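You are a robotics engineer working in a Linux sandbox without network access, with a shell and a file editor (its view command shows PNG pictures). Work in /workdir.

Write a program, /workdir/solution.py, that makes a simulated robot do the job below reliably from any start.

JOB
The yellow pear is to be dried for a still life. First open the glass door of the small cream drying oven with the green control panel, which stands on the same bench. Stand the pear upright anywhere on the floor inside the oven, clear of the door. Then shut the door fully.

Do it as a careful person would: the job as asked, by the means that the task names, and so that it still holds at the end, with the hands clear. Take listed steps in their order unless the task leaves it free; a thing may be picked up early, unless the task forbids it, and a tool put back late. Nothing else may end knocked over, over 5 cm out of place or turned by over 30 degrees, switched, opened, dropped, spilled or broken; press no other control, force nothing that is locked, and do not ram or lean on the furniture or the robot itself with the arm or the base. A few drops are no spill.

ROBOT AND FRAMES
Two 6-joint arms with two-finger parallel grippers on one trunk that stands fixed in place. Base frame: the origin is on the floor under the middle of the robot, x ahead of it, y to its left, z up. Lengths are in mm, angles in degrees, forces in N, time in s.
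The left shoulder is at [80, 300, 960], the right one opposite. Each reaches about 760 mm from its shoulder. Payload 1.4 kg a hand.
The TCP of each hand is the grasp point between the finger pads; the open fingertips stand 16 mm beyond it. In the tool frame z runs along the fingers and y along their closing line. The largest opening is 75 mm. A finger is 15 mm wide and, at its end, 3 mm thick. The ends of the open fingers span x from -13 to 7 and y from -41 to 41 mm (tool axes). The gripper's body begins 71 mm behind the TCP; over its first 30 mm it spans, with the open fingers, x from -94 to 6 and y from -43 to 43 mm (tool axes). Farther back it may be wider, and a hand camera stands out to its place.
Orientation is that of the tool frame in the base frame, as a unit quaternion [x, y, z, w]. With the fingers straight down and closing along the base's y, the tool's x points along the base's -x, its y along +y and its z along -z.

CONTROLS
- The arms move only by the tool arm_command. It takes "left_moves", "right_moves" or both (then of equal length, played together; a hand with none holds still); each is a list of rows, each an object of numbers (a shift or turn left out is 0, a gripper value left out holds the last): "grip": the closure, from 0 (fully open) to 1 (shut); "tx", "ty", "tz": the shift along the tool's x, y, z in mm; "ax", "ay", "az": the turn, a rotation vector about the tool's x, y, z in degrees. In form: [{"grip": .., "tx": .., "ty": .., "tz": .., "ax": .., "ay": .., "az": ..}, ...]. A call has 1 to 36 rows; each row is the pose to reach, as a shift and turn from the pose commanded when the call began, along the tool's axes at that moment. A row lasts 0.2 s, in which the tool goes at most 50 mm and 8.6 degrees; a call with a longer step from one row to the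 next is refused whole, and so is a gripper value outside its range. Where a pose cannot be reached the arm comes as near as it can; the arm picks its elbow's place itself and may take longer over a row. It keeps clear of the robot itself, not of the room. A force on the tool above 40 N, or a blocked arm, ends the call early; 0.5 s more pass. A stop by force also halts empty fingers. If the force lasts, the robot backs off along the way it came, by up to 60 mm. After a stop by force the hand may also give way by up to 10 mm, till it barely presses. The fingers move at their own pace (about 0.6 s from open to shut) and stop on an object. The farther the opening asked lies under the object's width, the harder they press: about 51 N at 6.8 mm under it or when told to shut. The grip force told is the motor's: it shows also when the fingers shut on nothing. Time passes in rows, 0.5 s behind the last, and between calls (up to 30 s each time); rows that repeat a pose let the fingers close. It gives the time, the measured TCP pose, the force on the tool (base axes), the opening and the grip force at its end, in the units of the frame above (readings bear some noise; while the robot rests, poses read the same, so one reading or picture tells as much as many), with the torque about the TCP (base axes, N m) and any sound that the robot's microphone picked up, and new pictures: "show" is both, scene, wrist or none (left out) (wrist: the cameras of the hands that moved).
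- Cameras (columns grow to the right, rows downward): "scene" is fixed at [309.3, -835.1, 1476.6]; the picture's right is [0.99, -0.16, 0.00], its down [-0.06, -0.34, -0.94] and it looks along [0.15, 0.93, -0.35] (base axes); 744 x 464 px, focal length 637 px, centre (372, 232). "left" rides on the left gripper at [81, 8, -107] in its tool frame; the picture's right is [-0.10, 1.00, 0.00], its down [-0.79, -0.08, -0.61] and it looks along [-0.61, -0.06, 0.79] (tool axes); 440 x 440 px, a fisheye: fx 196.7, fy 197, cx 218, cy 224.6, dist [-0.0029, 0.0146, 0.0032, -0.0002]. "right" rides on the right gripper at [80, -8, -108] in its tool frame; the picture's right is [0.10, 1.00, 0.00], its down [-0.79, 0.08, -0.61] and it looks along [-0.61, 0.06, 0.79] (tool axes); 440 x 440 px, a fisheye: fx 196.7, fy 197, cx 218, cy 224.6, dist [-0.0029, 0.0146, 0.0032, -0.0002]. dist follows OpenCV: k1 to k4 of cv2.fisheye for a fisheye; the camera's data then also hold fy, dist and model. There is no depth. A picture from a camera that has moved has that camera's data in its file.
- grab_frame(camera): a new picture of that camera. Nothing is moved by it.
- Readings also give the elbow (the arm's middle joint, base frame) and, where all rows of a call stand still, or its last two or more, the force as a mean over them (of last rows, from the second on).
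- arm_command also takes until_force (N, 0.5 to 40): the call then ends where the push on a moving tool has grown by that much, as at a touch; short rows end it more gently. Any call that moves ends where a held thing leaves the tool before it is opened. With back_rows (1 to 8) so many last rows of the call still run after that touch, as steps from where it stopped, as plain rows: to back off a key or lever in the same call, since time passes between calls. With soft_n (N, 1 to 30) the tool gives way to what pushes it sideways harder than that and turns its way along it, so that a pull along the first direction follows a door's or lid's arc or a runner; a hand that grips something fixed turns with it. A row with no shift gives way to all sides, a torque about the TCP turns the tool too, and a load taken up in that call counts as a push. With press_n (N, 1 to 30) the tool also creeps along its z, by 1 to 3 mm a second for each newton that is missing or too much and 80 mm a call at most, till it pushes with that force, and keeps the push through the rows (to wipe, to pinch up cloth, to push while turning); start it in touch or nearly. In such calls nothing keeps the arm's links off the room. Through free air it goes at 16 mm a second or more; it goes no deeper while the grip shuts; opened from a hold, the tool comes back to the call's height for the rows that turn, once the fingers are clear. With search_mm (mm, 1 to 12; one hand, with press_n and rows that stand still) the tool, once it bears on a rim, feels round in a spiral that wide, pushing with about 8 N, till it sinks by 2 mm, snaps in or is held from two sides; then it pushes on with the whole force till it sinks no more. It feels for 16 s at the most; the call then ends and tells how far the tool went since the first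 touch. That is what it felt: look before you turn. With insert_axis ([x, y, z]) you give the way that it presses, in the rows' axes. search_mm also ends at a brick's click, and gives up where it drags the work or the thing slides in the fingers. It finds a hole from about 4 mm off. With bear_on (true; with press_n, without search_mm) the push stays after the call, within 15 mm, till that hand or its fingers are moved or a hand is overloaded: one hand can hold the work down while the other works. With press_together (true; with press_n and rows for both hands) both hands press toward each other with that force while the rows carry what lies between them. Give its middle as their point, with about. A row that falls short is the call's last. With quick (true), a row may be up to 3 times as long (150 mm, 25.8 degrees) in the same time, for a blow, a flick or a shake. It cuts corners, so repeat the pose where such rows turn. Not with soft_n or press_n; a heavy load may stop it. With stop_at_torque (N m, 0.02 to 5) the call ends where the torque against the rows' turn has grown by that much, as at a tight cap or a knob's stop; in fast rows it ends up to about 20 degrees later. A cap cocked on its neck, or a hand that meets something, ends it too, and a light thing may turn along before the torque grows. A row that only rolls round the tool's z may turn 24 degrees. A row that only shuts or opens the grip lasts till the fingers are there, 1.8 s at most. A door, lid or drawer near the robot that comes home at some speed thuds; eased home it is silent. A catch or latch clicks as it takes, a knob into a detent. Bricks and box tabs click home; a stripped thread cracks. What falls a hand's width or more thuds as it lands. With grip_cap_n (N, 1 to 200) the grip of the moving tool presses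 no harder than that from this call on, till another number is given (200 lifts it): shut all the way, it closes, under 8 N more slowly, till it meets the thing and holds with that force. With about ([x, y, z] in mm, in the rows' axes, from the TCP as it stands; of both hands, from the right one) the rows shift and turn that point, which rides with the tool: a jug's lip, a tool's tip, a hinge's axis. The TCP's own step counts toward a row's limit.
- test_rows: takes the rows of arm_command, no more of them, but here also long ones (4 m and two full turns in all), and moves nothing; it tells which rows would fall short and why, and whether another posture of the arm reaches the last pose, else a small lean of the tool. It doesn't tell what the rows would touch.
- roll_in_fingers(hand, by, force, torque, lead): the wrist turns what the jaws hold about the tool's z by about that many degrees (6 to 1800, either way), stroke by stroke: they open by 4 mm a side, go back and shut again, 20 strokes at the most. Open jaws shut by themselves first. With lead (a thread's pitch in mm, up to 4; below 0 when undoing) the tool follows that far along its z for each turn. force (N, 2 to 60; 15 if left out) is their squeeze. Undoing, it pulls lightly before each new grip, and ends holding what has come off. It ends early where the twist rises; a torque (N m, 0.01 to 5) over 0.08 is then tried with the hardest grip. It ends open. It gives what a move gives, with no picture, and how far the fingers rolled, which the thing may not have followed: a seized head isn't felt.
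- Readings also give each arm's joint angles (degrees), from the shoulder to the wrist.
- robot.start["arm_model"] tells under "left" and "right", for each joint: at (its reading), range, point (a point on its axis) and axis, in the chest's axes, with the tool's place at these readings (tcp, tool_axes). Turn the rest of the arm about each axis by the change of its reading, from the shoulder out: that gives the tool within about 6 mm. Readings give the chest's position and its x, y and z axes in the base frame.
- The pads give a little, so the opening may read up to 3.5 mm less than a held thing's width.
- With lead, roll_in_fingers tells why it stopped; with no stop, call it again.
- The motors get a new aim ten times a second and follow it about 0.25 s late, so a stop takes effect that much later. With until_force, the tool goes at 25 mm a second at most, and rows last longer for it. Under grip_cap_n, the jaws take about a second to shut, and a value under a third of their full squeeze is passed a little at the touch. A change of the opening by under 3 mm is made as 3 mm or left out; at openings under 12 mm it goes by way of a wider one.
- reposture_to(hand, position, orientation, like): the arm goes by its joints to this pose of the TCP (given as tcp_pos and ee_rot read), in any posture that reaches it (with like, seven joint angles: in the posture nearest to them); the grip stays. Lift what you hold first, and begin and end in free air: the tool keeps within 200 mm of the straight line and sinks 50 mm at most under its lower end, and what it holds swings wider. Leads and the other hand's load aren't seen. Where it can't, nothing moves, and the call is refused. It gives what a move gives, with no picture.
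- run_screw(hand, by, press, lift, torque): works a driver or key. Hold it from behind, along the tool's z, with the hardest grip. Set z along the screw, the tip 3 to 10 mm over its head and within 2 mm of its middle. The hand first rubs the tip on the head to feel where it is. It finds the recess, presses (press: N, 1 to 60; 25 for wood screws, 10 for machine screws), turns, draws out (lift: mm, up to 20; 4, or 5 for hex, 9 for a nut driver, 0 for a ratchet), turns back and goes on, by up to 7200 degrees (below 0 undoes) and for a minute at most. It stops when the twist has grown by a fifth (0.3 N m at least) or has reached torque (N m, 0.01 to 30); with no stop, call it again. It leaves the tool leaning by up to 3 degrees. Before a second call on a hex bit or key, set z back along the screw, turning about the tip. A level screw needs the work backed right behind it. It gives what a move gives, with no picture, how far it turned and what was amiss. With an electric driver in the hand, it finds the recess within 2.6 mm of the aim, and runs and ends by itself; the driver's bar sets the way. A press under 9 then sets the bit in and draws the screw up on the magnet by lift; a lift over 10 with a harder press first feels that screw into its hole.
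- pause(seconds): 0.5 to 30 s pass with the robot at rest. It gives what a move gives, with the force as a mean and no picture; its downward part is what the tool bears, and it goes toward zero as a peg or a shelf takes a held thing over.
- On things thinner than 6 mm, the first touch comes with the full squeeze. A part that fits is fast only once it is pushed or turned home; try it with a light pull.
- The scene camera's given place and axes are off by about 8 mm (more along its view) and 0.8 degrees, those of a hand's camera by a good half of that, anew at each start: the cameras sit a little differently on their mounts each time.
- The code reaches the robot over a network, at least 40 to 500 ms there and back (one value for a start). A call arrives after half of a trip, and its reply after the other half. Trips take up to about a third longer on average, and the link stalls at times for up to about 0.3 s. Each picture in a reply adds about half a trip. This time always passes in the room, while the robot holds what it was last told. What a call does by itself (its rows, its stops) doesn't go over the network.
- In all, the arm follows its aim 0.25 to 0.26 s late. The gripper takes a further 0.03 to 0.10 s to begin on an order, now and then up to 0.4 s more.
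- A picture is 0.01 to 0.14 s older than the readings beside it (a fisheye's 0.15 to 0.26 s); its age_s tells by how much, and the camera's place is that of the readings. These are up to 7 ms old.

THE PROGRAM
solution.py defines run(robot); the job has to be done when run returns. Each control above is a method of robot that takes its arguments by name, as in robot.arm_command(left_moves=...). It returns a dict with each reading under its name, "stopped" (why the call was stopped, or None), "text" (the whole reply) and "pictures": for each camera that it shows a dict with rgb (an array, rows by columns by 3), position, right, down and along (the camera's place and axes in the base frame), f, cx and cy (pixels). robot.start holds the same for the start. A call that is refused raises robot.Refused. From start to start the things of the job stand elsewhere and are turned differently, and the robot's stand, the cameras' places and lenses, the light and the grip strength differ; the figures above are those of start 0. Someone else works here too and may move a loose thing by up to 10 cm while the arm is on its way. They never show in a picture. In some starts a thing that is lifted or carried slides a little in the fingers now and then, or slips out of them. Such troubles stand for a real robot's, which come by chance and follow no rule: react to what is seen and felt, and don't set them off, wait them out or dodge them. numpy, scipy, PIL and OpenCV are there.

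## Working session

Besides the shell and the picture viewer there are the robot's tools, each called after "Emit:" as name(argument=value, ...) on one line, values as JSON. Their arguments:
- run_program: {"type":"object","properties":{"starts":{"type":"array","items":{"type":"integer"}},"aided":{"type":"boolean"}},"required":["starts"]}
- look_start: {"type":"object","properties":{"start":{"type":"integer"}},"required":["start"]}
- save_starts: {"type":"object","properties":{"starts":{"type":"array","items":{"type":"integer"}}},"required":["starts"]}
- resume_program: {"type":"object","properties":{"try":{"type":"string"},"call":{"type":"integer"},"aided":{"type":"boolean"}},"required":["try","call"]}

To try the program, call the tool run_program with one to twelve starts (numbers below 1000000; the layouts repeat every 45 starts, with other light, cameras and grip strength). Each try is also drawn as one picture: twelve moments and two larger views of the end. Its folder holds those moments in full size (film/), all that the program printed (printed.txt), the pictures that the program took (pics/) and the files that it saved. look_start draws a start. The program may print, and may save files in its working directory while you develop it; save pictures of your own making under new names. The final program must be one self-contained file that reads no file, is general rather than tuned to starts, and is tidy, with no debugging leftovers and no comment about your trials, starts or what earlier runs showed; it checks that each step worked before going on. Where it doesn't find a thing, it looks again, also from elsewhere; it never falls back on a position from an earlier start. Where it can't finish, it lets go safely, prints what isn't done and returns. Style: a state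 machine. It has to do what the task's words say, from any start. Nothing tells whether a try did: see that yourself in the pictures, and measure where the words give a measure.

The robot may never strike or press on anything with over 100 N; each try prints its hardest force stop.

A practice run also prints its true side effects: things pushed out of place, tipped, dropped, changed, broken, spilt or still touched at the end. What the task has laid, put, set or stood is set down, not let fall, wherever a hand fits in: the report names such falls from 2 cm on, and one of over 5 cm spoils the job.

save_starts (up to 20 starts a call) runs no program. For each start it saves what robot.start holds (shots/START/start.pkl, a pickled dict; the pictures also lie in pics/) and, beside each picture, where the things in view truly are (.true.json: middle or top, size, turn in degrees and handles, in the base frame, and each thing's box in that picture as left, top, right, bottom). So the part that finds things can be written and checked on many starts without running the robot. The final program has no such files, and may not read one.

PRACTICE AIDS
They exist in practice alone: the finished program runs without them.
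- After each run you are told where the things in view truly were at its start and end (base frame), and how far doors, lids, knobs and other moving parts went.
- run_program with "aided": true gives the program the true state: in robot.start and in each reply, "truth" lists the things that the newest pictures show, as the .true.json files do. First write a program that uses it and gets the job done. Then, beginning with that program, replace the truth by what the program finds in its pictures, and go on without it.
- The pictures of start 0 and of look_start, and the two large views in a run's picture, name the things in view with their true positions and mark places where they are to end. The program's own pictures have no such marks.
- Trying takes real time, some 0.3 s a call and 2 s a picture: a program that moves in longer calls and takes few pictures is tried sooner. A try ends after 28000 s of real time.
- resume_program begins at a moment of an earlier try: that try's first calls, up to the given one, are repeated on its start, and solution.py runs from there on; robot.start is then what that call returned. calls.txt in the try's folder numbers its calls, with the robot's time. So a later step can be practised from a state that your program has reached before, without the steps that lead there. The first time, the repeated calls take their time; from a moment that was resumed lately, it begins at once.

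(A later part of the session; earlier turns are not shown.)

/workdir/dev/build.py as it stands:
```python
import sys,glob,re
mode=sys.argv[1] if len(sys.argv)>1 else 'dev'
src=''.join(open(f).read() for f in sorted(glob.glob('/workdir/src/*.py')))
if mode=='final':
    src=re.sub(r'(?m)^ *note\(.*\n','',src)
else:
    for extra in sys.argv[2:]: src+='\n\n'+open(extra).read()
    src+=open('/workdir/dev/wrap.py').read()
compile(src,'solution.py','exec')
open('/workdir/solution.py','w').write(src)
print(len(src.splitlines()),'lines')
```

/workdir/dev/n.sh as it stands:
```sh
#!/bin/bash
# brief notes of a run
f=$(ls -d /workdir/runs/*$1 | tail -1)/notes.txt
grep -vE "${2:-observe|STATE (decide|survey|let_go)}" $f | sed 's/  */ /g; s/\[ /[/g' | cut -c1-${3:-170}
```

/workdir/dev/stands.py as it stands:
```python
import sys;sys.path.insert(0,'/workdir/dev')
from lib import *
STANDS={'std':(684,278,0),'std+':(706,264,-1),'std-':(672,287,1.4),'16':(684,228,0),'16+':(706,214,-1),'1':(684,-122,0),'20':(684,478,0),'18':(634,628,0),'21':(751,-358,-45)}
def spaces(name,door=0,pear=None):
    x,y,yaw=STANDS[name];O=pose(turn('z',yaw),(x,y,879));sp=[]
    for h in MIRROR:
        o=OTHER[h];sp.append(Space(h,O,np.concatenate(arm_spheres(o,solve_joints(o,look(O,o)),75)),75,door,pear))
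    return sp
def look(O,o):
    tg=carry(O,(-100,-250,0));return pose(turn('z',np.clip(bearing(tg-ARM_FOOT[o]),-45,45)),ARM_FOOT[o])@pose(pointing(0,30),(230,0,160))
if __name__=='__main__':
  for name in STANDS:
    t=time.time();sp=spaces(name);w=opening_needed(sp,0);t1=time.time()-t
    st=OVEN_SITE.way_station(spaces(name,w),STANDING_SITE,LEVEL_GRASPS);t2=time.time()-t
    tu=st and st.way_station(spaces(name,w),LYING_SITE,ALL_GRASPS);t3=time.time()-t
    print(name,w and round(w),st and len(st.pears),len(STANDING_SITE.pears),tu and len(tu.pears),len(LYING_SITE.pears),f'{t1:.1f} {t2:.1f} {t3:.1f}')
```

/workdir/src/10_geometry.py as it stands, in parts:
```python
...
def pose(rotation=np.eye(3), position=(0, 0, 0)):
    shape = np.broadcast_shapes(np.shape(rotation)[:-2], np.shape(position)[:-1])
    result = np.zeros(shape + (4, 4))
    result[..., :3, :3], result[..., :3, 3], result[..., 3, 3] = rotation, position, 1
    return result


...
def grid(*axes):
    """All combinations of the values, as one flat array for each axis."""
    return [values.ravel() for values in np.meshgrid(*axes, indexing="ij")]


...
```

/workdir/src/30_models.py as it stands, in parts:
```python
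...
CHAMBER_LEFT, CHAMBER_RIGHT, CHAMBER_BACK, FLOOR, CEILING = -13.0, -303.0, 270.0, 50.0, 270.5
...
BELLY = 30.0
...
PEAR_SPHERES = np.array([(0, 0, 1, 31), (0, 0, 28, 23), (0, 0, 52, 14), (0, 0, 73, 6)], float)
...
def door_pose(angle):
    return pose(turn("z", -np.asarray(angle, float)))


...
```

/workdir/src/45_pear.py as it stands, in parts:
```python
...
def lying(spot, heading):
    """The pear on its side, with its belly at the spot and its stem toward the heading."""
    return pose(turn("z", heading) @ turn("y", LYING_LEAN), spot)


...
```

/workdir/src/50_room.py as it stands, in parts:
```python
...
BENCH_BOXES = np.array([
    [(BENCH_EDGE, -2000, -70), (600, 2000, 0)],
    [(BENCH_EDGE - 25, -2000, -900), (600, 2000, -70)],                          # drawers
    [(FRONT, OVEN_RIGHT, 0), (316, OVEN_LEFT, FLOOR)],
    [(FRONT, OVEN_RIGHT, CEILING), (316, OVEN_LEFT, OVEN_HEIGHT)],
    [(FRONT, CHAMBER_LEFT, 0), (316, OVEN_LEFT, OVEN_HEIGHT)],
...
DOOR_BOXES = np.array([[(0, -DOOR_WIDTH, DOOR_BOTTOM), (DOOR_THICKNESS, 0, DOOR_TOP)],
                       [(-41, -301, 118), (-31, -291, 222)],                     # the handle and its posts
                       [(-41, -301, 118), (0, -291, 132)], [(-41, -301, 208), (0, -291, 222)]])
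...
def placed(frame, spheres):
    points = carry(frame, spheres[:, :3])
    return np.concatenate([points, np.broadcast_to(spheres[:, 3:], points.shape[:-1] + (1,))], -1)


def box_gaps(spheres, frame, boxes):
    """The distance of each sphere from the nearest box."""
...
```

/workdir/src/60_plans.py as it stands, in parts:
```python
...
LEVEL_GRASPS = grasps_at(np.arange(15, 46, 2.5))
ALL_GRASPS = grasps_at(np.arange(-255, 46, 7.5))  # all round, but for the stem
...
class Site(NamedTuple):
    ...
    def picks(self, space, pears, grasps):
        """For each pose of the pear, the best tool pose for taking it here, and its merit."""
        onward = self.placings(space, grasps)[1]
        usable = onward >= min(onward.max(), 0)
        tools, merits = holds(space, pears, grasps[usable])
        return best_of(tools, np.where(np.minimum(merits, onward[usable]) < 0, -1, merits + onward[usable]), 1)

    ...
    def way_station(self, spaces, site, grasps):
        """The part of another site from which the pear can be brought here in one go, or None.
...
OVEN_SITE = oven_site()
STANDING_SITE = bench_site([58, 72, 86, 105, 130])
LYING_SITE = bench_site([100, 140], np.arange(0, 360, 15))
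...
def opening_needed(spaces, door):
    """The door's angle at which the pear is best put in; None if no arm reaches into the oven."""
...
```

```bash
cd /workdir; dev/n.sh 023_start7 'observe|STATE (decide|survey|let_go|carry|set_pear)|door|home|stroke|wanted|lower|unloaded' 130 | sed 's/TRUE/T/; s/stopped in row//' | head -70; for r in 4 8 9 24; do grep -E "^\[[0-9]*\] (home|placing)" runs/023_start$r/notes.txt | tail -2 | sed 's/  */ /g' | cut -c1-110; done
```

```text
[0] STATE find_oven 0.0
[12] sight [(507, '[-156.2 -300.6 32.6]', 0), (488, '[-150.9 -301.4 30. ]', 0)] T [-156. -302.5 29.5] 0 0.0
[12] STATE take_pear 29.9
[15] sight [(283, '[-85.8 -361.5 31.7]', 0)] T [-82.2 -359.7 30.5] 0 0.0
[15] STATE recover 29.9
[20] sight [(593, '[-84.8 -357.1 32.2]', 0), (530, '[-79.6 -361.1 29.9]', 0)] T [-82.2 -359.7 30.5] 0 0.0
[20] STATE take_pear 54.4
[23] sight [(247, '[-88. -363.8 31.6]', 0)] T [-82.2 -359.7 30.5] 0 0.0
[25] sight [(191, '[-83.4 -361.6 30. ]', 0)] T [-82.2 -359.7 30.5] 0 0.0
[28] gripped 62.8 16.3 [0.6 -0.7 2.7] 0.0
[30] held 62.8 [-2.9 -0.6 4.5 0.5 1. -0.6] T [-83.2 -361.7 49.5] 1 0.0
[30] placing [-223.4 -328.1 32.7] 0 [128. 128. 128. 128. 128. 128. 128.]
[31] !! ['carry_pear', 'travel']  8 (right hand): the held thing left the tool; the commanded pose is now the measur
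[32] STATE recover 54.4
[33] held 34.4 [33.4 -0.1 27.1 -0.7 -0.5 0.9] T [-121.2 -347.6 30.5] 0 0.0
[41] sight [(563, '[-118.3 -348. 31.2]', 0), (507, '[-112.8 -345.6 29.3]', 0)] T [-121.2 -348.6 30.5] 0 0.0
[41] STATE take_pear 110.4
[44] sight [(237, '[-122.9 -351.1 30.9]', 0)] T [-121.2 -348.6 30.5] 0 0.0
[46] sight [(188, '[-121.2 -349.4 30.1]', 0)] T [-121.2 -348.6 30.5] 0 0.0
[49] gripped 63.2 17.9 [-1.2 0.1 1. ] 0.0
[50] !! ['carry_pear', 'go_straight']  11 (right hand): the held thing left the tool; the commanded pose is now the 
[51] STATE recover 110.4
[52] held 39.1 [32.6 -0.7 21. -0. -1. 0. ] T [-122.2 -351.6 30.5] 0 0.0
[60] sight [(562, '[-120.5 -349.4 31.6]', 0), (514, '[-104.5 -344.5 28. ]', 0)] T [-121.2 -350.6 30.5] 0 0.0
[60] STATE take_pear 161.9
[63] sight [(231, '[-121.1 -352.7 31. ]', 0)] T [-121.2 -350.6 30.5] 0 0.0
[65] sight [(187, '[-121.2 -352. 30.2]', 0)] T [-121.2 -350.6 30.5] 0 0.0
[68] gripped 62.6 16.6 [-0.7 -0.9 2. ] 0.0
[70] held 62.6 [-1.2 -0.7 3.8 0. 1.9 -0. ] T [-122.2 -352.6 54.5] 0 0.0
[70] placing [-222.3 -327.2 32. ] 0 [128. 128. 128. 128. 128. 129. 128.]
[72] held 62.6 [-0.1 0.1 0.4 0.5 -0.6 -0.6] T [-220.1 -327.3 58.5] 2 0.0
[72] placing [-222.5 -327.5 32.3] 0 [128. 128. 128. 128. 128. 128. 127.]
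[74] down [-0. -0.1 3.4 0.3 -0.1 -0. ]
[80] sight [(186, '[-219.3 -325.2 29.6]', 0)] T [-219.1 -325.3 30.5] 0 0.0
[84] sight [(480, '[-216.4 -324.2 31.2]', 0), (432, '[-214.6 -324.7 30.1]', 0)] T [-219.1 -325.3 30.5] 0 0.0
[84] STATE take_handle 223.7
[100] sight [(480, '[-216.7 -324. 31.2]', 0), (435, '[-211.8 -323.4 29.2]', 0)] T [-219.1 -325.3 30.5] 0 102.7
[100] STATE take_pear 282.6
[103] sight [(250, '[-221.5 -322.9 31.7]', 0)] T [-219.1 -325.3 30.5] 0 102.7
[105] sight [(190, '[-217.9 -323.1 31.6]', 0)] T [-219.1 -325.3 30.5] 0 102.7
[108] gripped 62.5 16.5 [-0.4 1.6 3.2] 0.0
[110] held 62.5 [-0.4 0.4 2.1 -0.1 -1.6 0.3] T [-218.1 -324.3 50.5] 1 102.7
[110] placing [74.8 -125.4 81.3] 0 [128. 126. 126. 118. 122. -1. 109.]
[112] held 61.7 [1.3 -0.2 1.3 0.2 -2.4 -0.5] T [-47.4 -126.8 104.5] 2 102.7
[112] placing [74.1 -144.2 82.9] -3 [127. 130. 124. 126. 115. -1. -1.]
[114] held 61.7 [-0.8 -0.1 -0.4 -1. -0.4 2.2] T [77.5 -145.3 105.5] 1 102.7
[114] placing [74.2 -144.1 82. ] -3 [126. 129. 123. 125. 115. -1. -1.]
[119] down [1. -1.4 -0. 0.4 -0.2 -0. ]
[125] sight [(184, '[80.7 -146.3 79.8]', 0)] T [83.5 -147.3 80.5] 0 102.7
[129] sight [(630, '[69.5 -145. 80.2]', 0), (737, '[76.2 -152.6 79.3]', 0)] T [83.5 -147.3 80.5] 0 102.7
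[129] STATE take_handle 364.5
[146] cpu 61
[40] placing [ 74.6 -166.1 81.2] 3 [128. 120. 130. -1. 126. -1. 121.]
[62] home [ -29.7 -294.7 156. ] [-13.1, 1.7, -0.4] click
[77] placing [ 66.9 -144.1 81.1] 0 [126. 128. 122. 123. 118. -1. -1.]
[100] home [ -28.5 -291.1 159.2] [-9.6, 3.8, -0.4] click
[66] placing [ 74.3 -164.7 81.2] 3 [125. 118. 130. -1. 128. -1. 122.]
[88] home [ -28.3 -293.6 157.7] [-0.1, -0.6, 0.1] click
[66] placing [ 74.6 -163.8 79.6] 0 [128. 126. 126. 119. 121. -1. 111.]
[89] home [ -31.9 -294.7 158.8] [-15.2, 3.5, 0.7] click
```

```bash
cd /workdir && cat > dev/feas.py <<'E'
import sys;sys.path.insert(0,'/workdir/dev')
from stands import *
for name in sys.argv[1:]:
    w=opening_needed(spaces(name),0);sp=spaces(name,w)
    st=OVEN_SITE.way_station(sp,STANDING_SITE,LEVEL_GRASPS);tu=st.way_station(sp,LYING_SITE,ALL_GRASPS)
    print(name,round(w))
    for x in (-200,-150,-100,-60,-25,55,75,100,130):
        ys=np.array([-40,-80,-120,-160,-200,-260,-330]);hs=np.arange(0,360,20);y,h=grid(ys,hs);z=BELLY+FLOOR*(x>0)
        P=np.concatenate([lying(np.c_[x+0*y,y,z+0*y],h),pose(position=np.c_[x+0*ys,ys,z+0*ys])])
        S=placed(P,PEAR_SPHERES[:3]);ok=(box_gaps(S+[0,0,6,-3],np.eye(4),BENCH_BOXES).min(-1)>0)&(box_gaps(S+[0,0,0,-3],door_pose(w),DOOR_BOXES).min(-1)>0)
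        m=np.max([site.picks(q,P,ALL_GRASPS)[1] for q in sp for site in (st,tu)],0)>=0
        L,O=(m&ok)[:-7].reshape(7,-1).sum(1),ok[:-7].reshape(7,-1).sum(1)
        print(f'{x:5}',' '.join(f'{a:2}/{b:<2}{"S" if s and o else "-" if o else " "}' for a,b,s,o in zip(L,O,m[-7:],ok[-7:])))
E
(OMP_NUM_THREADS=1 python dev/feas.py std > /tmp/a.txt 2>&1 &  OMP_NUM_THREADS=1 python dev/feas.py 1 > /tmp/b.txt 2>&1; wait); cat /tmp/a.txt /tmp/b.txt
```

```text
std 104
 -200 14/18S 15/18S 18/18S 18/18S 18/18S 18/18S 18/18S
 -150 10/18S 13/18S 16/18S 18/18S 18/18S 18/18S 18/18S
 -100  9/18S 12/18S 13/18S 16/18S 18/18S 18/18S 18/18S
  -60  5/18S 11/18S 11/18S 13/18S 16/18S 18/18S 16/18S
  -25  0/13-  3/13S  5/13S  5/13S  5/13S  5/13S  1/13 
   55  0/0    3/18S  4/18S  4/18S  5/18S  0/14-  0/0  
   75  0/0    1/18S  3/18S  4/18S  2/18-  0/14-  0/0  
  100  0/0    1/18-  1/18-  1/18-  0/18-  0/14-  0/0  
  130  0/0    0/18-  0/18-  0/18-  0/18-  0/14-  0/0  
1 96
 -200 10/18S 18/18S 18/18S 18/18S 18/18S 18/18S 18/18S
 -150  5/18S 17/18S 18/18S 18/18S 18/18S 18/18S 18/18S
 -100  4/18S 14/18S 17/18S 17/18S 17/18S 18/18S 16/18S
  -60  2/18S 11/18S 13/18S 14/18S 16/18S 15/18S 14/18S
  -25  0/13-  3/13S  5/13S  5/13S  5/13S  5/13S  1/13 
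   55  0/0    5/18S  5/18S  6/18S  6/18S  1/14-  0/0  
   75  0/0    4/18S  4/18S  5/18S  5/18S  0/14-  0/0  
  100  0/0    0/18-  3/18-  3/18-  3/18-  0/14-  0/0  
  130  0/0    0/18-  0/18-  0/18-  0/18-  0/14-  0/0  
```

```bash
cd /workdir && python dev/build.py dev
```

```text
1607 lines
```

Emit:
run_program(starts=[10,11,12,13,14,15,19,22], aided=true)

```text
start 10: the program ran to its end; ended at 285 s after 97 calls; force stops 0; side effects: none; picture: runs/024_start10/film.png
truly, at the start (base frame, mm): drying cabinet door middle [690.0, 114.0, 1050.0], turned to 0.0 degrees (shut 0.0, open 115.0); pear middle [554.0, -10.0, 928.0], turned 67.0 degrees; hare transfer film middle [451.0, -325.0, 880.0], turned -90.0 degrees; bird film negative middle [456.0, 285.0, 880.0], turned -91.0 degrees; cream coaster blank middle [456.0, -210.0, 882.0], turned -90.0 degrees; boat transfer film middle [451.0, -435.0, 880.0], turned -90.0 degrees; cyanotype sheet middle [461.0, 460.0, 880.0], turned -90.0 degrees; white coaster blank middle [478.0, -548.0, 882.0], turned 0.0 degrees; plate bench left drawer middle [609.0, -158.0, 760.0], slid to 0.0 (shut 0.0, open 360.0); orange polymer plate middle [461.0, 640.0, 881.0], turned -88.0 degrees; heat press die middle [656.0, -450.0, 964.0], slid to 0.0 (shut 0.0, open 24.0); heat press power switch middle [576.0, -588.0, 920.0], turned to 0.0 degrees (shut 0.0, open 90.0); screen squeegee middle [458.0, -670.0, 891.0], turned -90.0 degrees; plate bench far left drawer middle [609.0, 527.0, 760.0], slid to 0.0 (shut 0.0, open 360.0); exposure unit start button middle [626.0, 550.0, 975.0], slid to -0.0 (shut 0.0, open 4.0); heat press middle [689.0, -492.0, 990.0], turned -90.0 degrees
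truly, at the end (base frame, mm): drying cabinet door middle [690.0, 114.0, 1050.0], turned to 0.0 degrees (shut 0.0, open 115.0); pear middle [771.0, 156.0, 979.0], turned 91.0 degrees; drying cabinet floor top [830.0, 120.0, 930.0], turned -90.0 degrees; cream coaster blank middle [456.0, -210.0, 882.0], turned -90.0 degrees; bird film negative middle [456.0, 285.0, 880.0], turned -91.0 degrees; hare transfer film middle [451.0, -325.0, 880.0], turned -90.0 degrees; boat transfer film middle [451.0, -435.0, 880.0], turned -90.0 degrees; cyanotype sheet middle [461.0, 460.0, 880.0], turned -90.0 degrees; heat press lever middle [593.0, -450.0, 1194.0], turned to -0.0 degrees (shut 0.0, open 42.0)
truly, parts that move: drying cabinet door turns from 0 (shut) to 115 (open) degrees: 0 at the start, 0 to 102.3 on the way, 0 at the end; plate bench left drawer slides from 0 (shut) to 360 (open) mm: 0 at the start, 0 to 0 on the way, 0 at the end; heat press die slides from 0 (shut) to 24 (open) mm: 0 at the start, 0 to 0 on the way, 0 at the end; heat press power switch turns from 0 (shut) to 90 (open) degrees: 0 at the start, 0 to 0 on the way, 0 at the end; plate bench far left drawer slides from 0 (shut) to 360 (open) mm: 0 at the start, 0 to 0 on the way, 0 at the end; exposure unit start button slides from 0 (shut) to 4 (open) mm: -0 at the start, -0 to -0 on the way, -0 at the end; drying cabinet power switch turns from 0 (shut) to 90 (open) degrees: 0 at the start, 0 to 0 on the way, 0 at the end; heat press lever turns from 0 (shut) to 42 (open) degrees: -0 at the start, -0 to -0 on the way, -0 at the end
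Done: the pear stands in the oven and the door is shut.

start 11: the program ran to its end; ended at 284 s after 95 calls; force stops 0; side effects: none; picture: runs/024_start11/film.png
truly, at the start (base frame, mm): drying cabinet door middle [690.0, 114.0, 1050.0], turned to 0.0 degrees (shut 0.0, open 115.0); pear middle [605.0, -45.0, 928.0], turned 65.0 degrees; hare transfer film middle [451.0, -325.0, 880.0], turned -90.0 degrees; bird film negative middle [456.0, 285.0, 880.0], turned -91.0 degrees; cream coaster blank middle [456.0, -210.0, 882.0], turned -90.0 degrees; boat transfer film middle [451.0, -435.0, 880.0], turned -90.0 degrees; cyanotype sheet middle [461.0, 460.0, 880.0], turned -90.0 degrees; white coaster blank middle [478.0, -548.0, 882.0], turned 0.0 degrees; plate bench left drawer middle [609.0, -158.0, 760.0], slid to 0.0 (shut 0.0, open 360.0); orange polymer plate middle [461.0, 640.0, 881.0], turned -88.0 degrees; heat press die middle [656.0, -450.0, 964.0], slid to 0.0 (shut 0.0, open 24.0); heat press power switch middle [576.0, -588.0, 920.0], turned to 0.0 degrees (shut 0.0, open 90.0); plate bench far left drawer middle [609.0, 527.0, 760.0], slid to 0.0 (shut 0.0, open 360.0); screen squeegee middle [458.0, -670.0, 891.0], turned -90.0 degrees; exposure unit start button middle [626.0, 550.0, 975.0], slid to -0.0 (shut 0.0, open 4.0); heat press middle [689.0, -492.0, 990.0], turned -90.0 degrees
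truly, at the end (base frame, mm): drying cabinet door middle [690.0, 114.0, 1050.0], turned to 0.0 degrees (shut 0.0, open 115.0); pear middle [762.0, 110.0, 979.0], turned 84.0 degrees; cream coaster blank middle [456.0, -210.0, 882.0], turned -90.0 degrees; bird film negative middle [456.0, 285.0, 880.0], turned -91.0 degrees; hare transfer film middle [451.0, -325.0, 880.0], turned -90.0 degrees; boat transfer film middle [451.0, -435.0, 880.0], turned -90.0 degrees; cyanotype sheet middle [461.0, 460.0, 880.0], turned -90.0 degrees; heat press lever middle [593.0, -450.0, 1194.0], turned to -0.0 degrees (shut 0.0, open 42.0)
truly, parts that move: drying cabinet door turns from 0 (shut) to 115 (open) degrees: 0 at the start, 0 to 103.1 on the way, 0 at the end; plate bench left drawer slides from 0 (shut) to 360 (open) mm: 0 at the start, 0 to 0 on the way, 0 at the end; heat press die slides from 0 (shut) to 24 (open) mm: 0 at the start, 0 to 0 on the way, 0 at the end; heat press power switch turns from 0 (shut) to 90 (open) degrees: 0 at the start, 0 to 0 on the way, 0 at the end; plate bench far left drawer slides from 0 (shut) to 360 (open) mm: 0 at the start, 0 to 0 on the way, 0 at the end; exposure unit start button slides from 0 (shut) to 4 (open) mm: -0 at the start, -0 to -0 on the way, -0 at the end; drying cabinet power switch turns from 0 (shut) to 90 (open) degrees: 0 at the start, 0 to 0 on the way, 0 at the end; heat press lever turns from 0 (shut) to 42 (open) degrees: -0 at the start, -0 to -0 on the way, -0 at the end
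Done: the pear stands in the oven and the door is shut.

start 12: the program ran to its end; ended at 337 s after 108 calls; force stops 0; side effects: none; picture: runs/024_start12/film.png
truly, at the start (base frame, mm): drying cabinet door middle [690.0, 114.0, 1050.0], turned to 0.0 degrees (shut 0.0, open 115.0); pear middle [586.0, -56.0, 928.0], turned -91.0 degrees; hare transfer film middle [451.0, -325.0, 880.0], turned -90.0 degrees; bird film negative middle [456.0, 285.0, 880.0], turned -91.0 degrees; cream coaster blank middle [456.0, -210.0, 882.0], turned -90.0 degrees; boat transfer film middle [451.0, -435.0, 880.0], turned -90.0 degrees; cyanotype sheet middle [461.0, 460.0, 880.0], turned -90.0 degrees; white coaster blank middle [478.0, -548.0, 882.0], turned 0.0 degrees; plate bench left drawer middle [609.0, -158.0, 760.0], slid to 0.0 (shut 0.0, open 360.0); orange polymer plate middle [461.0, 640.0, 881.0], turned -88.0 degrees; heat press die middle [656.0, -450.0, 964.0], slid to 0.0 (shut 0.0, open 24.0); heat press power switch middle [576.0, -588.0, 920.0], turned to 0.0 degrees (shut 0.0, open 90.0); screen squeegee middle [458.0, -670.0, 891.0], turned -90.0 degrees; plate bench far left drawer middle [609.0, 527.0, 760.0], slid to 0.0 (shut 0.0, open 360.0); exposure unit start button middle [626.0, 550.0, 975.0], slid to -0.0 (shut 0.0, open 4.0); heat press middle [689.0, -492.0, 990.0], turned -90.0 degrees
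truly, at the end (base frame, mm): drying cabinet door middle [690.0, 114.0, 1050.0], turned to 0.0 degrees (shut 0.0, open 115.0); pear middle [757.0, 132.0, 979.0], turned -79.0 degrees; drying cabinet floor top [830.0, 120.0, 930.0], turned -90.0 degrees; cream coaster blank middle [456.0, -210.0, 882.0], turned -90.0 degrees; bird film negative middle [456.0, 285.0, 880.0], turned -91.0 degrees; hare transfer film middle [451.0, -325.0, 880.0], turned -90.0 degrees; boat transfer film middle [451.0, -435.0, 880.0], turned -90.0 degrees; cyanotype sheet middle [461.0, 460.0, 880.0], turned -90.0 degrees; heat press lever middle [593.0, -450.0, 1194.0], turned to -0.0 degrees (shut 0.0, open 42.0)
truly, parts that move: drying cabinet door turns from 0 (shut) to 115 (open) degrees: 0 at the start, 0 to 103.7 on the way, 0 at the end; plate bench left drawer slides from 0 (shut) to 360 (open) mm: 0 at the start, 0 to 0 on the way, 0 at the end; heat press die slides from 0 (shut) to 24 (open) mm: 0 at the start, 0 to 0 on the way, 0 at the end; heat press power switch turns from 0 (shut) to 90 (open) degrees: 0 at the start, 0 to 0 on the way, 0 at the end; plate bench far left drawer slides from 0 (shut) to 360 (open) mm: 0 at the start, 0 to 0 on the way, 0 at the end; exposure unit start button slides from 0 (shut) to 4 (open) mm: -0 at the start, -0 to -0 on the way, -0 at the end; drying cabinet power switch turns from 0 (shut) to 90 (open) degrees: 0 at the start, 0 to 0 on the way, 0 at the end; heat press lever turns from 0 (shut) to 42 (open) degrees: -0 at the start, -0 to -0 on the way, -0 at the end
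Setback in take_handle: the door doesn't show where it was
Done: the pear stands in the oven and the door is shut.

start 13: the program ran to its end; ended at 362 s after 107 calls; force stops 0; side effects: sill pear tipped; picture: runs/024_start13/film.png
truly, at the start (base frame, mm): drying cabinet door middle [690.0, 114.0, 1050.0], turned to 0.0 degrees (shut 0.0, open 115.0); pear middle [537.0, 60.0, 928.0], turned -154.0 degrees; hare transfer film middle [451.0, -325.0, 880.0], turned -90.0 degrees; bird film negative middle [456.0, 285.0, 880.0], turned -91.0 degrees; cream coaster blank middle [456.0, -210.0, 882.0], turned -90.0 degrees; boat transfer film middle [451.0, -435.0, 880.0], turned -90.0 degrees; cyanotype sheet middle [461.0, 460.0, 880.0], turned -90.0 degrees; white coaster blank middle [478.0, -548.0, 882.0], turned 0.0 degrees; plate bench left drawer middle [609.0, -158.0, 760.0], slid to 0.0 (shut 0.0, open 360.0); orange polymer plate middle [461.0, 640.0, 881.0], turned -88.0 degrees; heat press die middle [656.0, -450.0, 964.0], slid to 0.0 (shut 0.0, open 24.0); heat press power switch middle [576.0, -588.0, 920.0], turned to 0.0 degrees (shut 0.0, open 90.0); screen squeegee middle [458.0, -670.0, 891.0], turned -90.0 degrees; plate bench far left drawer middle [609.0, 527.0, 760.0], slid to 0.0 (shut 0.0, open 360.0); exposure unit start button middle [626.0, 550.0, 975.0], slid to -0.0 (shut 0.0, open 4.0); heat press middle [689.0, -492.0, 990.0], turned -90.0 degrees
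truly, at the end (base frame, mm): drying cabinet door middle [690.0, 114.0, 1050.0], turned to 0.0 degrees (shut 0.0, open 115.0); pear middle [444.0, 27.0, 918.0], turned -171.0 degrees; drying cabinet floor top [830.0, 120.0, 930.0], turned -90.0 degrees; cream coaster blank middle [456.0, -210.0, 882.0], turned -90.0 degrees; bird film negative middle [456.0, 285.0, 880.0], turned -91.0 degrees; hare transfer film middle [451.0, -325.0, 880.0], turned -90.0 degrees; boat transfer film middle [451.0, -435.0, 880.0], turned -90.0 degrees; cyanotype sheet middle [461.0, 460.0, 880.0], turned -90.0 degrees; heat press lever middle [593.0, -450.0, 1194.0], turned to -0.0 degrees (shut 0.0, open 42.0)
truly, parts that move: drying cabinet door turns from 0 (shut) to 115 (open) degrees: 0 at the start, 0 to 0 on the way, 0 at the end; plate bench left drawer slides from 0 (shut) to 360 (open) mm: 0 at the start, 0 to 0 on the way, 0 at the end; heat press die slides from 0 (shut) to 24 (open) mm: 0 at the start, 0 to 0 on the way, 0 at the end; heat press power switch turns from 0 (shut) to 90 (open) degrees: 0 at the start, 0 to 0 on the way, 0 at the end; plate bench far left drawer slides from 0 (shut) to 360 (open) mm: 0 at the start, 0 to 0 on the way, 0 at the end; exposure unit start button slides from 0 (shut) to 4 (open) mm: -0 at the start, -0 to -0 on the way, -0 at the end; heat press lever turns from 0 (shut) to 42 (open) degrees: -0 at the start, -0 to -0 on the way, -0 at the end; drying cabinet power switch turns from 0 (shut) to 90 (open) degrees: 0 at the start, 0 to 0 on the way, 0 at the end
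Setback in carry_pear: the left arm was stopped in row 8 (left hand): the held thing left the tool; the commanded pose is now the measured one
Setback in take_pear: the pear is elsewhere than it was seen before
Setback in take_pear: the pear is elsewhere than it was seen before
Setback in take_pear: the pear is elsewhere than it was seen before
Setback in take_pear: the pear is elsewhere than it was seen before
Setback in take_pear: the pear is elsewhere than it was seen before
Setback in take_pear: the pear is elsewhere than it was seen before
Setback in take_pear: the pear is elsewhere than it was seen before
Setback in take_pear: the pear is elsewhere than it was seen before
Setback in take_pear: the pear is elsewhere than it was seen before
Setback in take_pear: the pear is elsewhere than it was seen before
Not done, as too many tries have failed: the pear doesn't stand in the oven.

start 14: the program ran to its end; ended at 305 s after 95 calls; force stops 0; side effects: none; picture: runs/024_start14/film.png
truly, at the start (base frame, mm): drying cabinet door middle [690.0, 114.0, 1050.0], turned to 0.0 degrees (shut 0.0, open 115.0); pear middle [551.0, -114.0, 928.0], turned -93.0 degrees; hare transfer film middle [451.0, -325.0, 880.0], turned -90.0 degrees; bird film negative middle [456.0, 285.0, 880.0], turned -91.0 degrees; cream coaster blank middle [456.0, -210.0, 882.0], turned -90.0 degrees; boat transfer film middle [451.0, -435.0, 880.0], turned -90.0 degrees; cyanotype sheet middle [461.0, 460.0, 880.0], turned -90.0 degrees; white coaster blank middle [478.0, -548.0, 882.0], turned 0.0 degrees; plate bench left drawer middle [609.0, -158.0, 760.0], slid to 0.0 (shut 0.0, open 360.0); orange polymer plate middle [461.0, 640.0, 881.0],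 turned -88.0 degrees; heat press die middle [656.0, -450.0, 964.0], slid to 0.0 (shut 0.0, open 24.0); heat press power switch middle [576.0, -588.0, 920.0], turned to 0.0 degrees (shut 0.0, open 90.0); plate bench far left drawer middle [609.0, 527.0, 760.0], slid to 0.0 (shut 0.0, open 360.0); screen squeegee middle [458.0, -670.0, 891.0], turned -90.0 degrees; exposure unit start button middle [626.0, 550.0, 975.0], slid to -0.0 (shut 0.0, open 4.0); heat press middle [689.0, -492.0, 990.0], turned -90.0 degrees
truly, at the end (base frame, mm): drying cabinet door middle [690.0, 114.0, 1050.0], turned to 0.0 degrees (shut 0.0, open 115.0); pear middle [771.0, 114.0, 979.0], turned -83.0 degrees; cream coaster blank middle [456.0, -210.0, 882.0], turned -90.0 degrees; bird film negative middle [456.0, 285.0, 880.0], turned -91.0 degrees; hare transfer film middle [451.0, -325.0, 880.0], turned -90.0 degrees; boat transfer film middle [451.0, -435.0, 880.0], turned -90.0 degrees; cyanotype sheet middle [461.0, 460.0, 880.0], turned -90.0 degrees; heat press lever middle [593.0, -450.0, 1194.0], turned to -0.0 degrees (shut 0.0, open 42.0)
truly, parts that move: drying cabinet door turns from 0 (shut) to 115 (open) degrees: 0 at the start, 0 to 104 on the way, 0 at the end; plate bench left drawer slides from 0 (shut) to 360 (open) mm: 0 at the start, 0 to 0 on the way, 0 at the end; heat press die slides from 0 (shut) to 24 (open) mm: 0 at the start, 0 to 0 on the way, 0 at the end; heat press power switch turns from 0 (shut) to 90 (open) degrees: 0 at the start, 0 to 0 on the way, 0 at the end; plate bench far left drawer slides from 0 (shut) to 360 (open) mm: 0 at the start, 0 to 0 on the way, 0 at the end; exposure unit start button slides from 0 (shut) to 4 (open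) mm: -0 at the start, -0 to -0 on the way, -0 at the end; drying cabinet power switch turns from 0 (shut) to 90 (open) degrees: 0 at the start, 0 to 0 on the way, 0 at the end; heat press lever turns from 0 (shut) to 42 (open) degrees: -0 at the start, -0 to -0 on the way, -0 at the end
Done: the pear stands in the oven and the door is shut.

start 15: the program ran to its end; ended at 427 s after 129 calls; force stops 0; side effects: sill pear tipped; picture: runs/024_start15/film.png
truly, at the start (base frame, mm): drying cabinet door middle [690.0, 114.0, 1050.0], turned to 0.0 degrees (shut 0.0, open 115.0); pear middle [487.0, -52.0, 928.0], turned -125.0 degrees; hare transfer film middle [451.0, -325.0, 880.0], turned -90.0 degrees; bird film negative middle [456.0, 285.0, 880.0], turned -91.0 degrees; cream coaster blank middle [456.0, -210.0, 882.0], turned -90.0 degrees; boat transfer film middle [451.0, -435.0, 880.0], turned -90.0 degrees; cyanotype sheet middle [461.0, 460.0, 880.0], turned -90.0 degrees; white coaster blank middle [478.0, -548.0, 882.0], turned 0.0 degrees; plate bench left drawer middle [609.0, -158.0, 760.0], slid to 0.0 (shut 0.0, open 360.0); orange polymer plate middle [461.0, 640.0, 881.0], turned -88.0 degrees; heat press die middle [656.0, -450.0, 964.0], slid to 0.0 (shut 0.0, open 24.0); heat press power switch middle [576.0, -588.0, 920.0], turned to 0.0 degrees (shut 0.0, open 90.0); screen squeegee middle [458.0, -670.0, 891.0], turned -90.0 degrees; plate bench far left drawer middle [609.0, 527.0, 760.0], slid to 0.0 (shut 0.0, open 360.0); exposure unit start button middle [626.0, 550.0, 975.0], slid to -0.0 (shut 0.0, open 4.0); heat press middle [689.0, -492.0, 990.0], turned -90.0 degrees
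truly, at the end (base frame, mm): drying cabinet door middle [523.0, 309.0, 1050.0], turned to 103.1 degrees (shut 0.0, open 115.0); pear middle [440.0, -21.0, 919.0], turned -146.0 degrees; drying cabinet floor top [830.0, 120.0, 930.0], turned -90.0 degrees; cream coaster blank middle [456.0, -210.0, 882.0], turned -90.0 degrees; bird film negative middle [456.0, 285.0, 880.0], turned -91.0 degrees; hare transfer film middle [451.0, -325.0, 880.0], turned -90.0 degrees; boat transfer film middle [451.0, -435.0, 880.0], turned -90.0 degrees; cyanotype sheet middle [461.0, 460.0, 880.0], turned -90.0 degrees; heat press lever middle [593.0, -450.0, 1194.0], turned to -0.0 degrees (shut 0.0, open 42.0)
truly, parts that move: drying cabinet door turns from 0 (shut) to 115 (open) degrees: 0 at the start, 0 to 103.1 on the way, 103.1 at the end; plate bench left drawer slides from 0 (shut) to 360 (open) mm: 0 at the start, 0 to 0 on the way, 0 at the end; heat press die slides from 0 (shut) to 24 (open) mm: 0 at the start, 0 to 0 on the way, 0 at the end; heat press power switch turns from 0 (shut) to 90 (open) degrees: 0 at the start, 0 to 0 on the way, 0 at the end; plate bench far left drawer slides from 0 (shut) to 360 (open) mm: 0 at the start, 0 to 0 on the way, 0 at the end; exposure unit start button slides from 0 (shut) to 4 (open) mm: -0 at the start, -0 to -0 on the way, -0 at the end; drying cabinet power switch turns from 0 (shut) to 90 (open) degrees: 0 at the start, 0 to 0 on the way, 0 at the end; heat press lever turns from 0 (shut) to 42 (open) degrees: -0 at the start, -0 to -0 on the way, -0 at the end
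Setback in set_pear_down: the pear sits askew in the fingers
Setback in take_pear: the pear is elsewhere than it was seen before
Setback in take_pear: the pear is elsewhere than it was seen before
Setback in take_pear: the pear is elsewhere than it was seen before
Setback in take_pear: the pear is elsewhere than it was seen before
Setback in take_pear: the pear is elsewhere than it was seen before
Setback in take_pear: the pear is elsewhere than it was seen before
Setback in take_pear: the pear is elsewhere than it was seen before
Setback in take_pear: the pear is elsewhere than it was seen before
Setback in take_pear: the pear is elsewhere than it was seen before
Setback in take_pear: the pear is elsewhere than it was seen before
Not done, as too many tries have failed: the pear doesn't stand in the oven and the door isn't shut.

start 19: the program ran to its end; ended at 235 s after 74 calls; force stops 0; side effects: none; picture: runs/024_start19/film.png
truly, at the start (base frame, mm): drying cabinet door middle [690.0, 114.0, 1050.0], turned to 0.0 degrees (shut 0.0, open 115.0); pear middle [471.0, -109.0, 928.0], turned 84.0 degrees; hare transfer film middle [451.0, -325.0, 880.0], turned -90.0 degrees; bird film negative middle [456.0, 285.0, 880.0], turned -91.0 degrees; cream coaster blank middle [456.0, -210.0, 882.0], turned -90.0 degrees; boat transfer film middle [451.0, -435.0, 880.0], turned -90.0 degrees; cyanotype sheet middle [461.0, 460.0, 880.0], turned -90.0 degrees; white coaster blank middle [478.0, -548.0, 882.0], turned 0.0 degrees; plate bench left drawer middle [609.0, -158.0, 760.0], slid to 0.0 (shut 0.0, open 360.0); orange polymer plate middle [461.0, 640.0, 881.0], turned -88.0 degrees; heat press die middle [656.0, -450.0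, 964.0], slid to 0.0 (shut 0.0, open 24.0); heat press power switch middle [576.0, -588.0, 920.0], turned to 0.0 degrees (shut 0.0, open 90.0); plate bench far left drawer middle [609.0, 527.0, 760.0], slid to 0.0 (shut 0.0, open 360.0); screen squeegee middle [458.0, -670.0, 891.0], turned -90.0 degrees; exposure unit start button middle [626.0, 550.0, 975.0], slid to -0.0 (shut 0.0, open 4.0); heat press middle [689.0, -492.0, 990.0], turned -90.0 degrees
truly, at the end (base frame, mm): drying cabinet door middle [690.0, 114.0, 1050.0], turned to 0.0 degrees (shut 0.0, open 115.0); pear middle [770.0, 113.0, 979.0], turned 95.0 degrees; cream coaster blank middle [456.0, -210.0, 882.0], turned -90.0 degrees; bird film negative middle [456.0, 285.0, 880.0], turned -91.0 degrees; hare transfer film middle [451.0, -325.0, 880.0], turned -90.0 degrees; boat transfer film middle [451.0, -435.0, 880.0], turned -90.0 degrees; cyanotype sheet middle [461.0, 460.0, 880.0], turned -90.0 degrees; heat press lever middle [593.0, -450.0, 1194.0], turned to -0.0 degrees (shut 0.0, open 42.0)
truly, parts that move: drying cabinet door turns from 0 (shut) to 115 (open) degrees: 0 at the start, 0 to 102.9 on the way, 0 at the end; plate bench left drawer slides from 0 (shut) to 360 (open) mm: 0 at the start, 0 to 0 on the way, 0 at the end; heat press die slides from 0 (shut) to 24 (open) mm: 0 at the start, 0 to 0 on the way, 0 at the end; heat press power switch turns from 0 (shut) to 90 (open) degrees: 0 at the start, 0 to 0 on the way, 0 at the end; plate bench far left drawer slides from 0 (shut) to 360 (open) mm: 0 at the start, 0 to 0 on the way, 0 at the end; exposure unit start button slides from 0 (shut) to 4 (open) mm: -0 at the start, -0 to -0 on the way, -0 at the end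; drying cabinet power switch turns from 0 (shut) to 90 (open) degrees: 0 at the start, 0 to 0 on the way, 0 at the end; heat press lever turns from 0 (shut) to 42 (open) degrees: -0 at the start, -0 to -0 on the way, -0 at the end
Done: the pear stands in the oven and the door is shut.

start 22: the program ran to its end; ended at 334 s after 106 calls; force stops 0; side effects: none; picture: runs/024_start22/film.png
truly, at the start (base frame, mm): drying cabinet door middle [690.0, 114.0, 1050.0], turned to 0.0 degrees (shut 0.0, open 115.0); pear middle [445.0, 64.0, 928.0], turned -15.0 degrees; hare transfer film middle [451.0, -325.0, 880.0], turned -90.0 degrees; bird film negative middle [456.0, 285.0, 880.0], turned -91.0 degrees; cream coaster blank middle [456.0, -210.0, 882.0], turned -90.0 degrees; boat transfer film middle [451.0, -435.0, 880.0], turned -90.0 degrees; cyanotype sheet middle [461.0, 460.0, 880.0], turned -90.0 degrees; white coaster blank middle [478.0, -548.0, 882.0], turned 0.0 degrees; plate bench left drawer middle [609.0, -158.0, 760.0], slid to 0.0 (shut 0.0, open 360.0); orange polymer plate middle [461.0, 640.0, 881.0], turned -88.0 degrees; heat press die middle [656.0, -450.0, 964.0], slid to 0.0 (shut 0.0, open 24.0); heat press power switch middle [576.0, -588.0, 920.0], turned to 0.0 degrees (shut 0.0, open 90.0); screen squeegee middle [458.0, -670.0, 891.0], turned -90.0 degrees; plate bench far left drawer middle [609.0, 527.0, 760.0], slid to 0.0 (shut 0.0, open 360.0); exposure unit start button middle [626.0, 550.0, 975.0], slid to -0.0 (shut 0.0, open 4.0); heat press middle [689.0, -492.0, 990.0], turned -90.0 degrees
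truly, at the end (base frame, mm): drying cabinet door middle [690.0, 114.0, 1050.0], turned to 0.0 degrees (shut 0.0, open 115.0); pear middle [760.0, 108.0, 979.0], turned -19.0 degrees; bird film negative middle [456.0, 285.0, 880.0], turned -91.0 degrees; cream coaster blank middle [456.0, -210.0, 882.0], turned -90.0 degrees; hare transfer film middle [451.0, -325.0, 880.0], turned -90.0 degrees; boat transfer film middle [451.0, -435.0, 880.0], turned -90.0 degrees; cyanotype sheet middle [461.0, 460.0, 880.0], turned -90.0 degrees; heat press lever middle [593.0, -450.0, 1194.0], turned to -0.0 degrees (shut 0.0, open 42.0)
truly, parts that move: drying cabinet door turns from 0 (shut) to 115 (open) degrees: 0 at the start, 0 to 102.9 on the way, 0 at the end; plate bench left drawer slides from 0 (shut) to 360 (open) mm: 0 at the start, 0 to 0 on the way, 0 at the end; heat press die slides from 0 (shut) to 24 (open) mm: 0 at the start, 0 to 0 on the way, 0 at the end; heat press power switch turns from 0 (shut) to 90 (open) degrees: 0 at the start, 0 to 0 on the way, 0 at the end; plate bench far left drawer slides from 0 (shut) to 360 (open) mm: 0 at the start, 0 to 0 on the way, 0 at the end; exposure unit start button slides from 0 (shut) to 4 (open) mm: -0 at the start, -0 to -0 on the way, -0 at the end; drying cabinet power switch turns from 0 (shut) to 90 (open) degrees: 0 at the start, 0 to 0 on the way, 0 at the end; heat press lever turns from 0 (shut) to 42 (open) degrees: -0 at the start, -0 to -0 on the way, -0 at the end
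Setback in take_pear: the pear is elsewhere than it was seen before
Done: the pear stands in the oven and the door is shut.
```

```bash
cd /workdir; X='observe|STATE (decide|survey|let_go|carry|set_pear|recover|take_pear)|door|home|stroke|wanted|lower|unloaded'; dev/n.sh 024_start13 "$X" 135 | sed 's/TRUE/T/; s/stopped in row//' | sed -n 2,14p; echo; dev/n.sh 024_start15 "$X" 135 | sed 's/TRUE/T/; s/stopped in row//' | sed -n 4,28p; echo; grep -E "door near|door seen|corr" runs/024_start12/notes.txt | sed 's/  */ /g; s/miss.*corr/corr/' | cut -c1-100 | grep -B2 -A3 None | head -30
```

```text
[12] sight [(479, '[-149.4 -216.3 30.7]', 0), (540, '[-142.4 -215.3 29.7]', 0)] T [-147.7 -217.5 29.5] 0 0.0
[15] sight [(250, '[-149.5 -215.2 31. ]', 0)] T [-147.7 -217.5 29.5] 0 0.0
[17] sight [(193, '[-146.3 -217.9 30.9]', 0)] T [-147.7 -217.5 29.5] 0 0.0
[20] gripped 62.1 17.0 [-1. -0.5 2. ] 0.0
[22] held 62.1 [-0.3 -0.3 2.2 0.2 0. -0.2] T [-148.7 -217.5 51.5] 0 0.0
[22] placing [-219.9 -322.2 31.8] 0 [127. 128. 127. 128. 127. 128. 127.]
[23] !! ['carry_pear', 'travel']  8 (left hand): the held thing left the tool; the commanded pose is now the measured one
[25] held 7.6 [47.9 9.5 3.6 -7.4 -4.8 8.7] T [-203.9 -282.3 32.5] 21 0.0
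[32] sight [(456, '[-213.8 -264.1 32.5]', 113), (495, '[-191.1 -232.9 28.8]', 113)] T [-240.8 -250.2 19.5] 78 0.0
[35] sight [(242, '[-222.6 -260.4 37.1]', 113)] T [-240.8 -250.2 19.5] 78 0.0
[37] sight [(189, '[-220.4 -259.2 35.3]', 113)] T [-240.8 -250.2 19.5] 78 0.0
[42] sight [(454, '[-213.9 -265.1 32.3]', 113), (495, '[-191.7 -233.1 29. ]', 113)] T [-240.8 -250.2 19.5] 78 0.0
[45] sight [(246, '[-220. -261.7 35.9]', 113)] T [-240.8 -250.2 19.5] 78 0.0

[28] sight [(517, '[-197.9 -328.4 31.5]', 0), (441, '[-191. -326.8 29.6]', 0)] T [-198.1 -329.3 29.5] 0 103.1
[31] sight [(193, '[-200.1 -329.4 32.3]', 0)] T [-198.1 -329.3 29.5] 0 103.1
[34] gripped 61.8 16.8 [-2.4 -0.2 1.9] 0.0
[36] held 61.8 [-2.3 -0.3 6.2 0.2 -2.7 -0.5] T [-199.1 -330.3 51.5] 1 103.1
[36] placing [63. -123.1 78.8] -3 [122. 125. 119. 124. -1. -1. -1.]
[38] held 61.8 [11.5 4.8 -2.4 -2.5 -4. 5.2] T [-46.4 -107.8 104.5] 0 103.1
[38] placing [68.3 -148.1 88.7] -10 [-1. 115. -1. 125. -1. 128. -1.]
[40] held 61.8 [-8.9 -5. 14.6 0. 27.3 -0.8] T [70.5 -144.2 115.5] 6 103.1
[42] held 61.8 [-4.2 -1.6 -0.9 -0.3 1.3 9. ] T [70.5 -145.2 116.5] 6 103.1
[42] placing [-235.3 -317.6 24.6] 3 [101. 102. 118. 100. 119. 101. 120.]
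[45] held 61.8 False T [-234. -311.2 55.5] 23 103.1
[45] placing [-235.3 -317.6 24.6] 3 [101. 102. 118. 100. 119. 101. 120.]
[47] down [-0.4 -0.5 3.6 -0.2 -0.1 -0. ]
[53] sight [] T [-247. -295.2 20.5] 58 103.1
[57] sight [(484, '[-234. -313. 30.6]', 113), (423, '[-230.3 -302.8 30.6]', 113)] T [-247. -295.2 20.5] 58 103.1
[60] sight [(174, '[-238.6 -302.9 38.7]', 113)] T [-247. -295.2 20.5] 58 103.1
[64] sight [(484, '[-234. -312.4 30.5]', 113), (425, '[-231.2 -303.8 30.3]', 113)] T [-247. -295.2 20.5] 58 103.1
[67] sight [(255, '[-236.6 -304.3 37.3]', 113)] T [-247. -295.2 20.5] 58 103.1
[71] sight [(488, '[-232. -314. 29.1]', 113), (431, '[-231.2 -292.1 30.4]', 113)] T [-247. -295.2 20.5] 58 103.1
[74] sight [(263, '[-237.2 -306.6 32.9]', 113)] T [-247. -295.2 20.5] 58 103.1
[76] sight [(194, '[-246.1 -308.1 32.7]', 113)] T [-247. -295.2 20.5] 58 103.1
[80] sight [(487, '[-232.3 -312.4 29.2]', 113), (421, '[-234.1 -305. 31.9]', 113)] T [-247. -295.2 20.5] 58 103.1
[83] sight [(268, '[-237.8 -315.6 33.9]', 113)] T [-247. -295.2 20.5] 58 103.1
[88] sight [(487, '[-232.1 -312.6 29.2]', 113), (425, '[-236.2 -296.4 31.7]', 113)] T [-247. -295.2 20.5] 58 103.1
[91] sight [(181, '[-237. -308.8 34. ]', 113)] T [-247. -295.2 20.5] 58 103.1

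[17] observe right corr [ 1. -2.3 0.1 0. -0.1 -0.1]
[22] observe right corr [-0.6 -1. -0.8 -0.1 0. -0.3]
[24] observe right corr None
[33] observe right corr [ 0. -0.5 0.3 -0.1 0.1 -0.1]
[36] observe left corr [-0.8 -0.8 -0.3 -0. -0.1 0.1]
[37] observe right corr [ 0.3 1. -0.3 -0.1 0.2 0.2]
--
[80] observe right corr [ 0. -0.1 -0.3 0. 0. 0. ]
[80] door seen 102.5 expected 103.04384028982741
[83] observe left corr None
[83] door near None expected 103.04384028982741
[85] observe left corr None
[85] door near None expected 103.04384028982741
[87] observe left corr None
[87] door near None expected 103.04384028982741
[90] observe left corr [ 5.2 3.6 -4.1 -0.4 -0.3 -0.2]
[91] observe right corr [-1.7 -5.1 1.3 0.2 -0.2 0.3]
[91] door seen 102.5 expected 103.04384028982741
```

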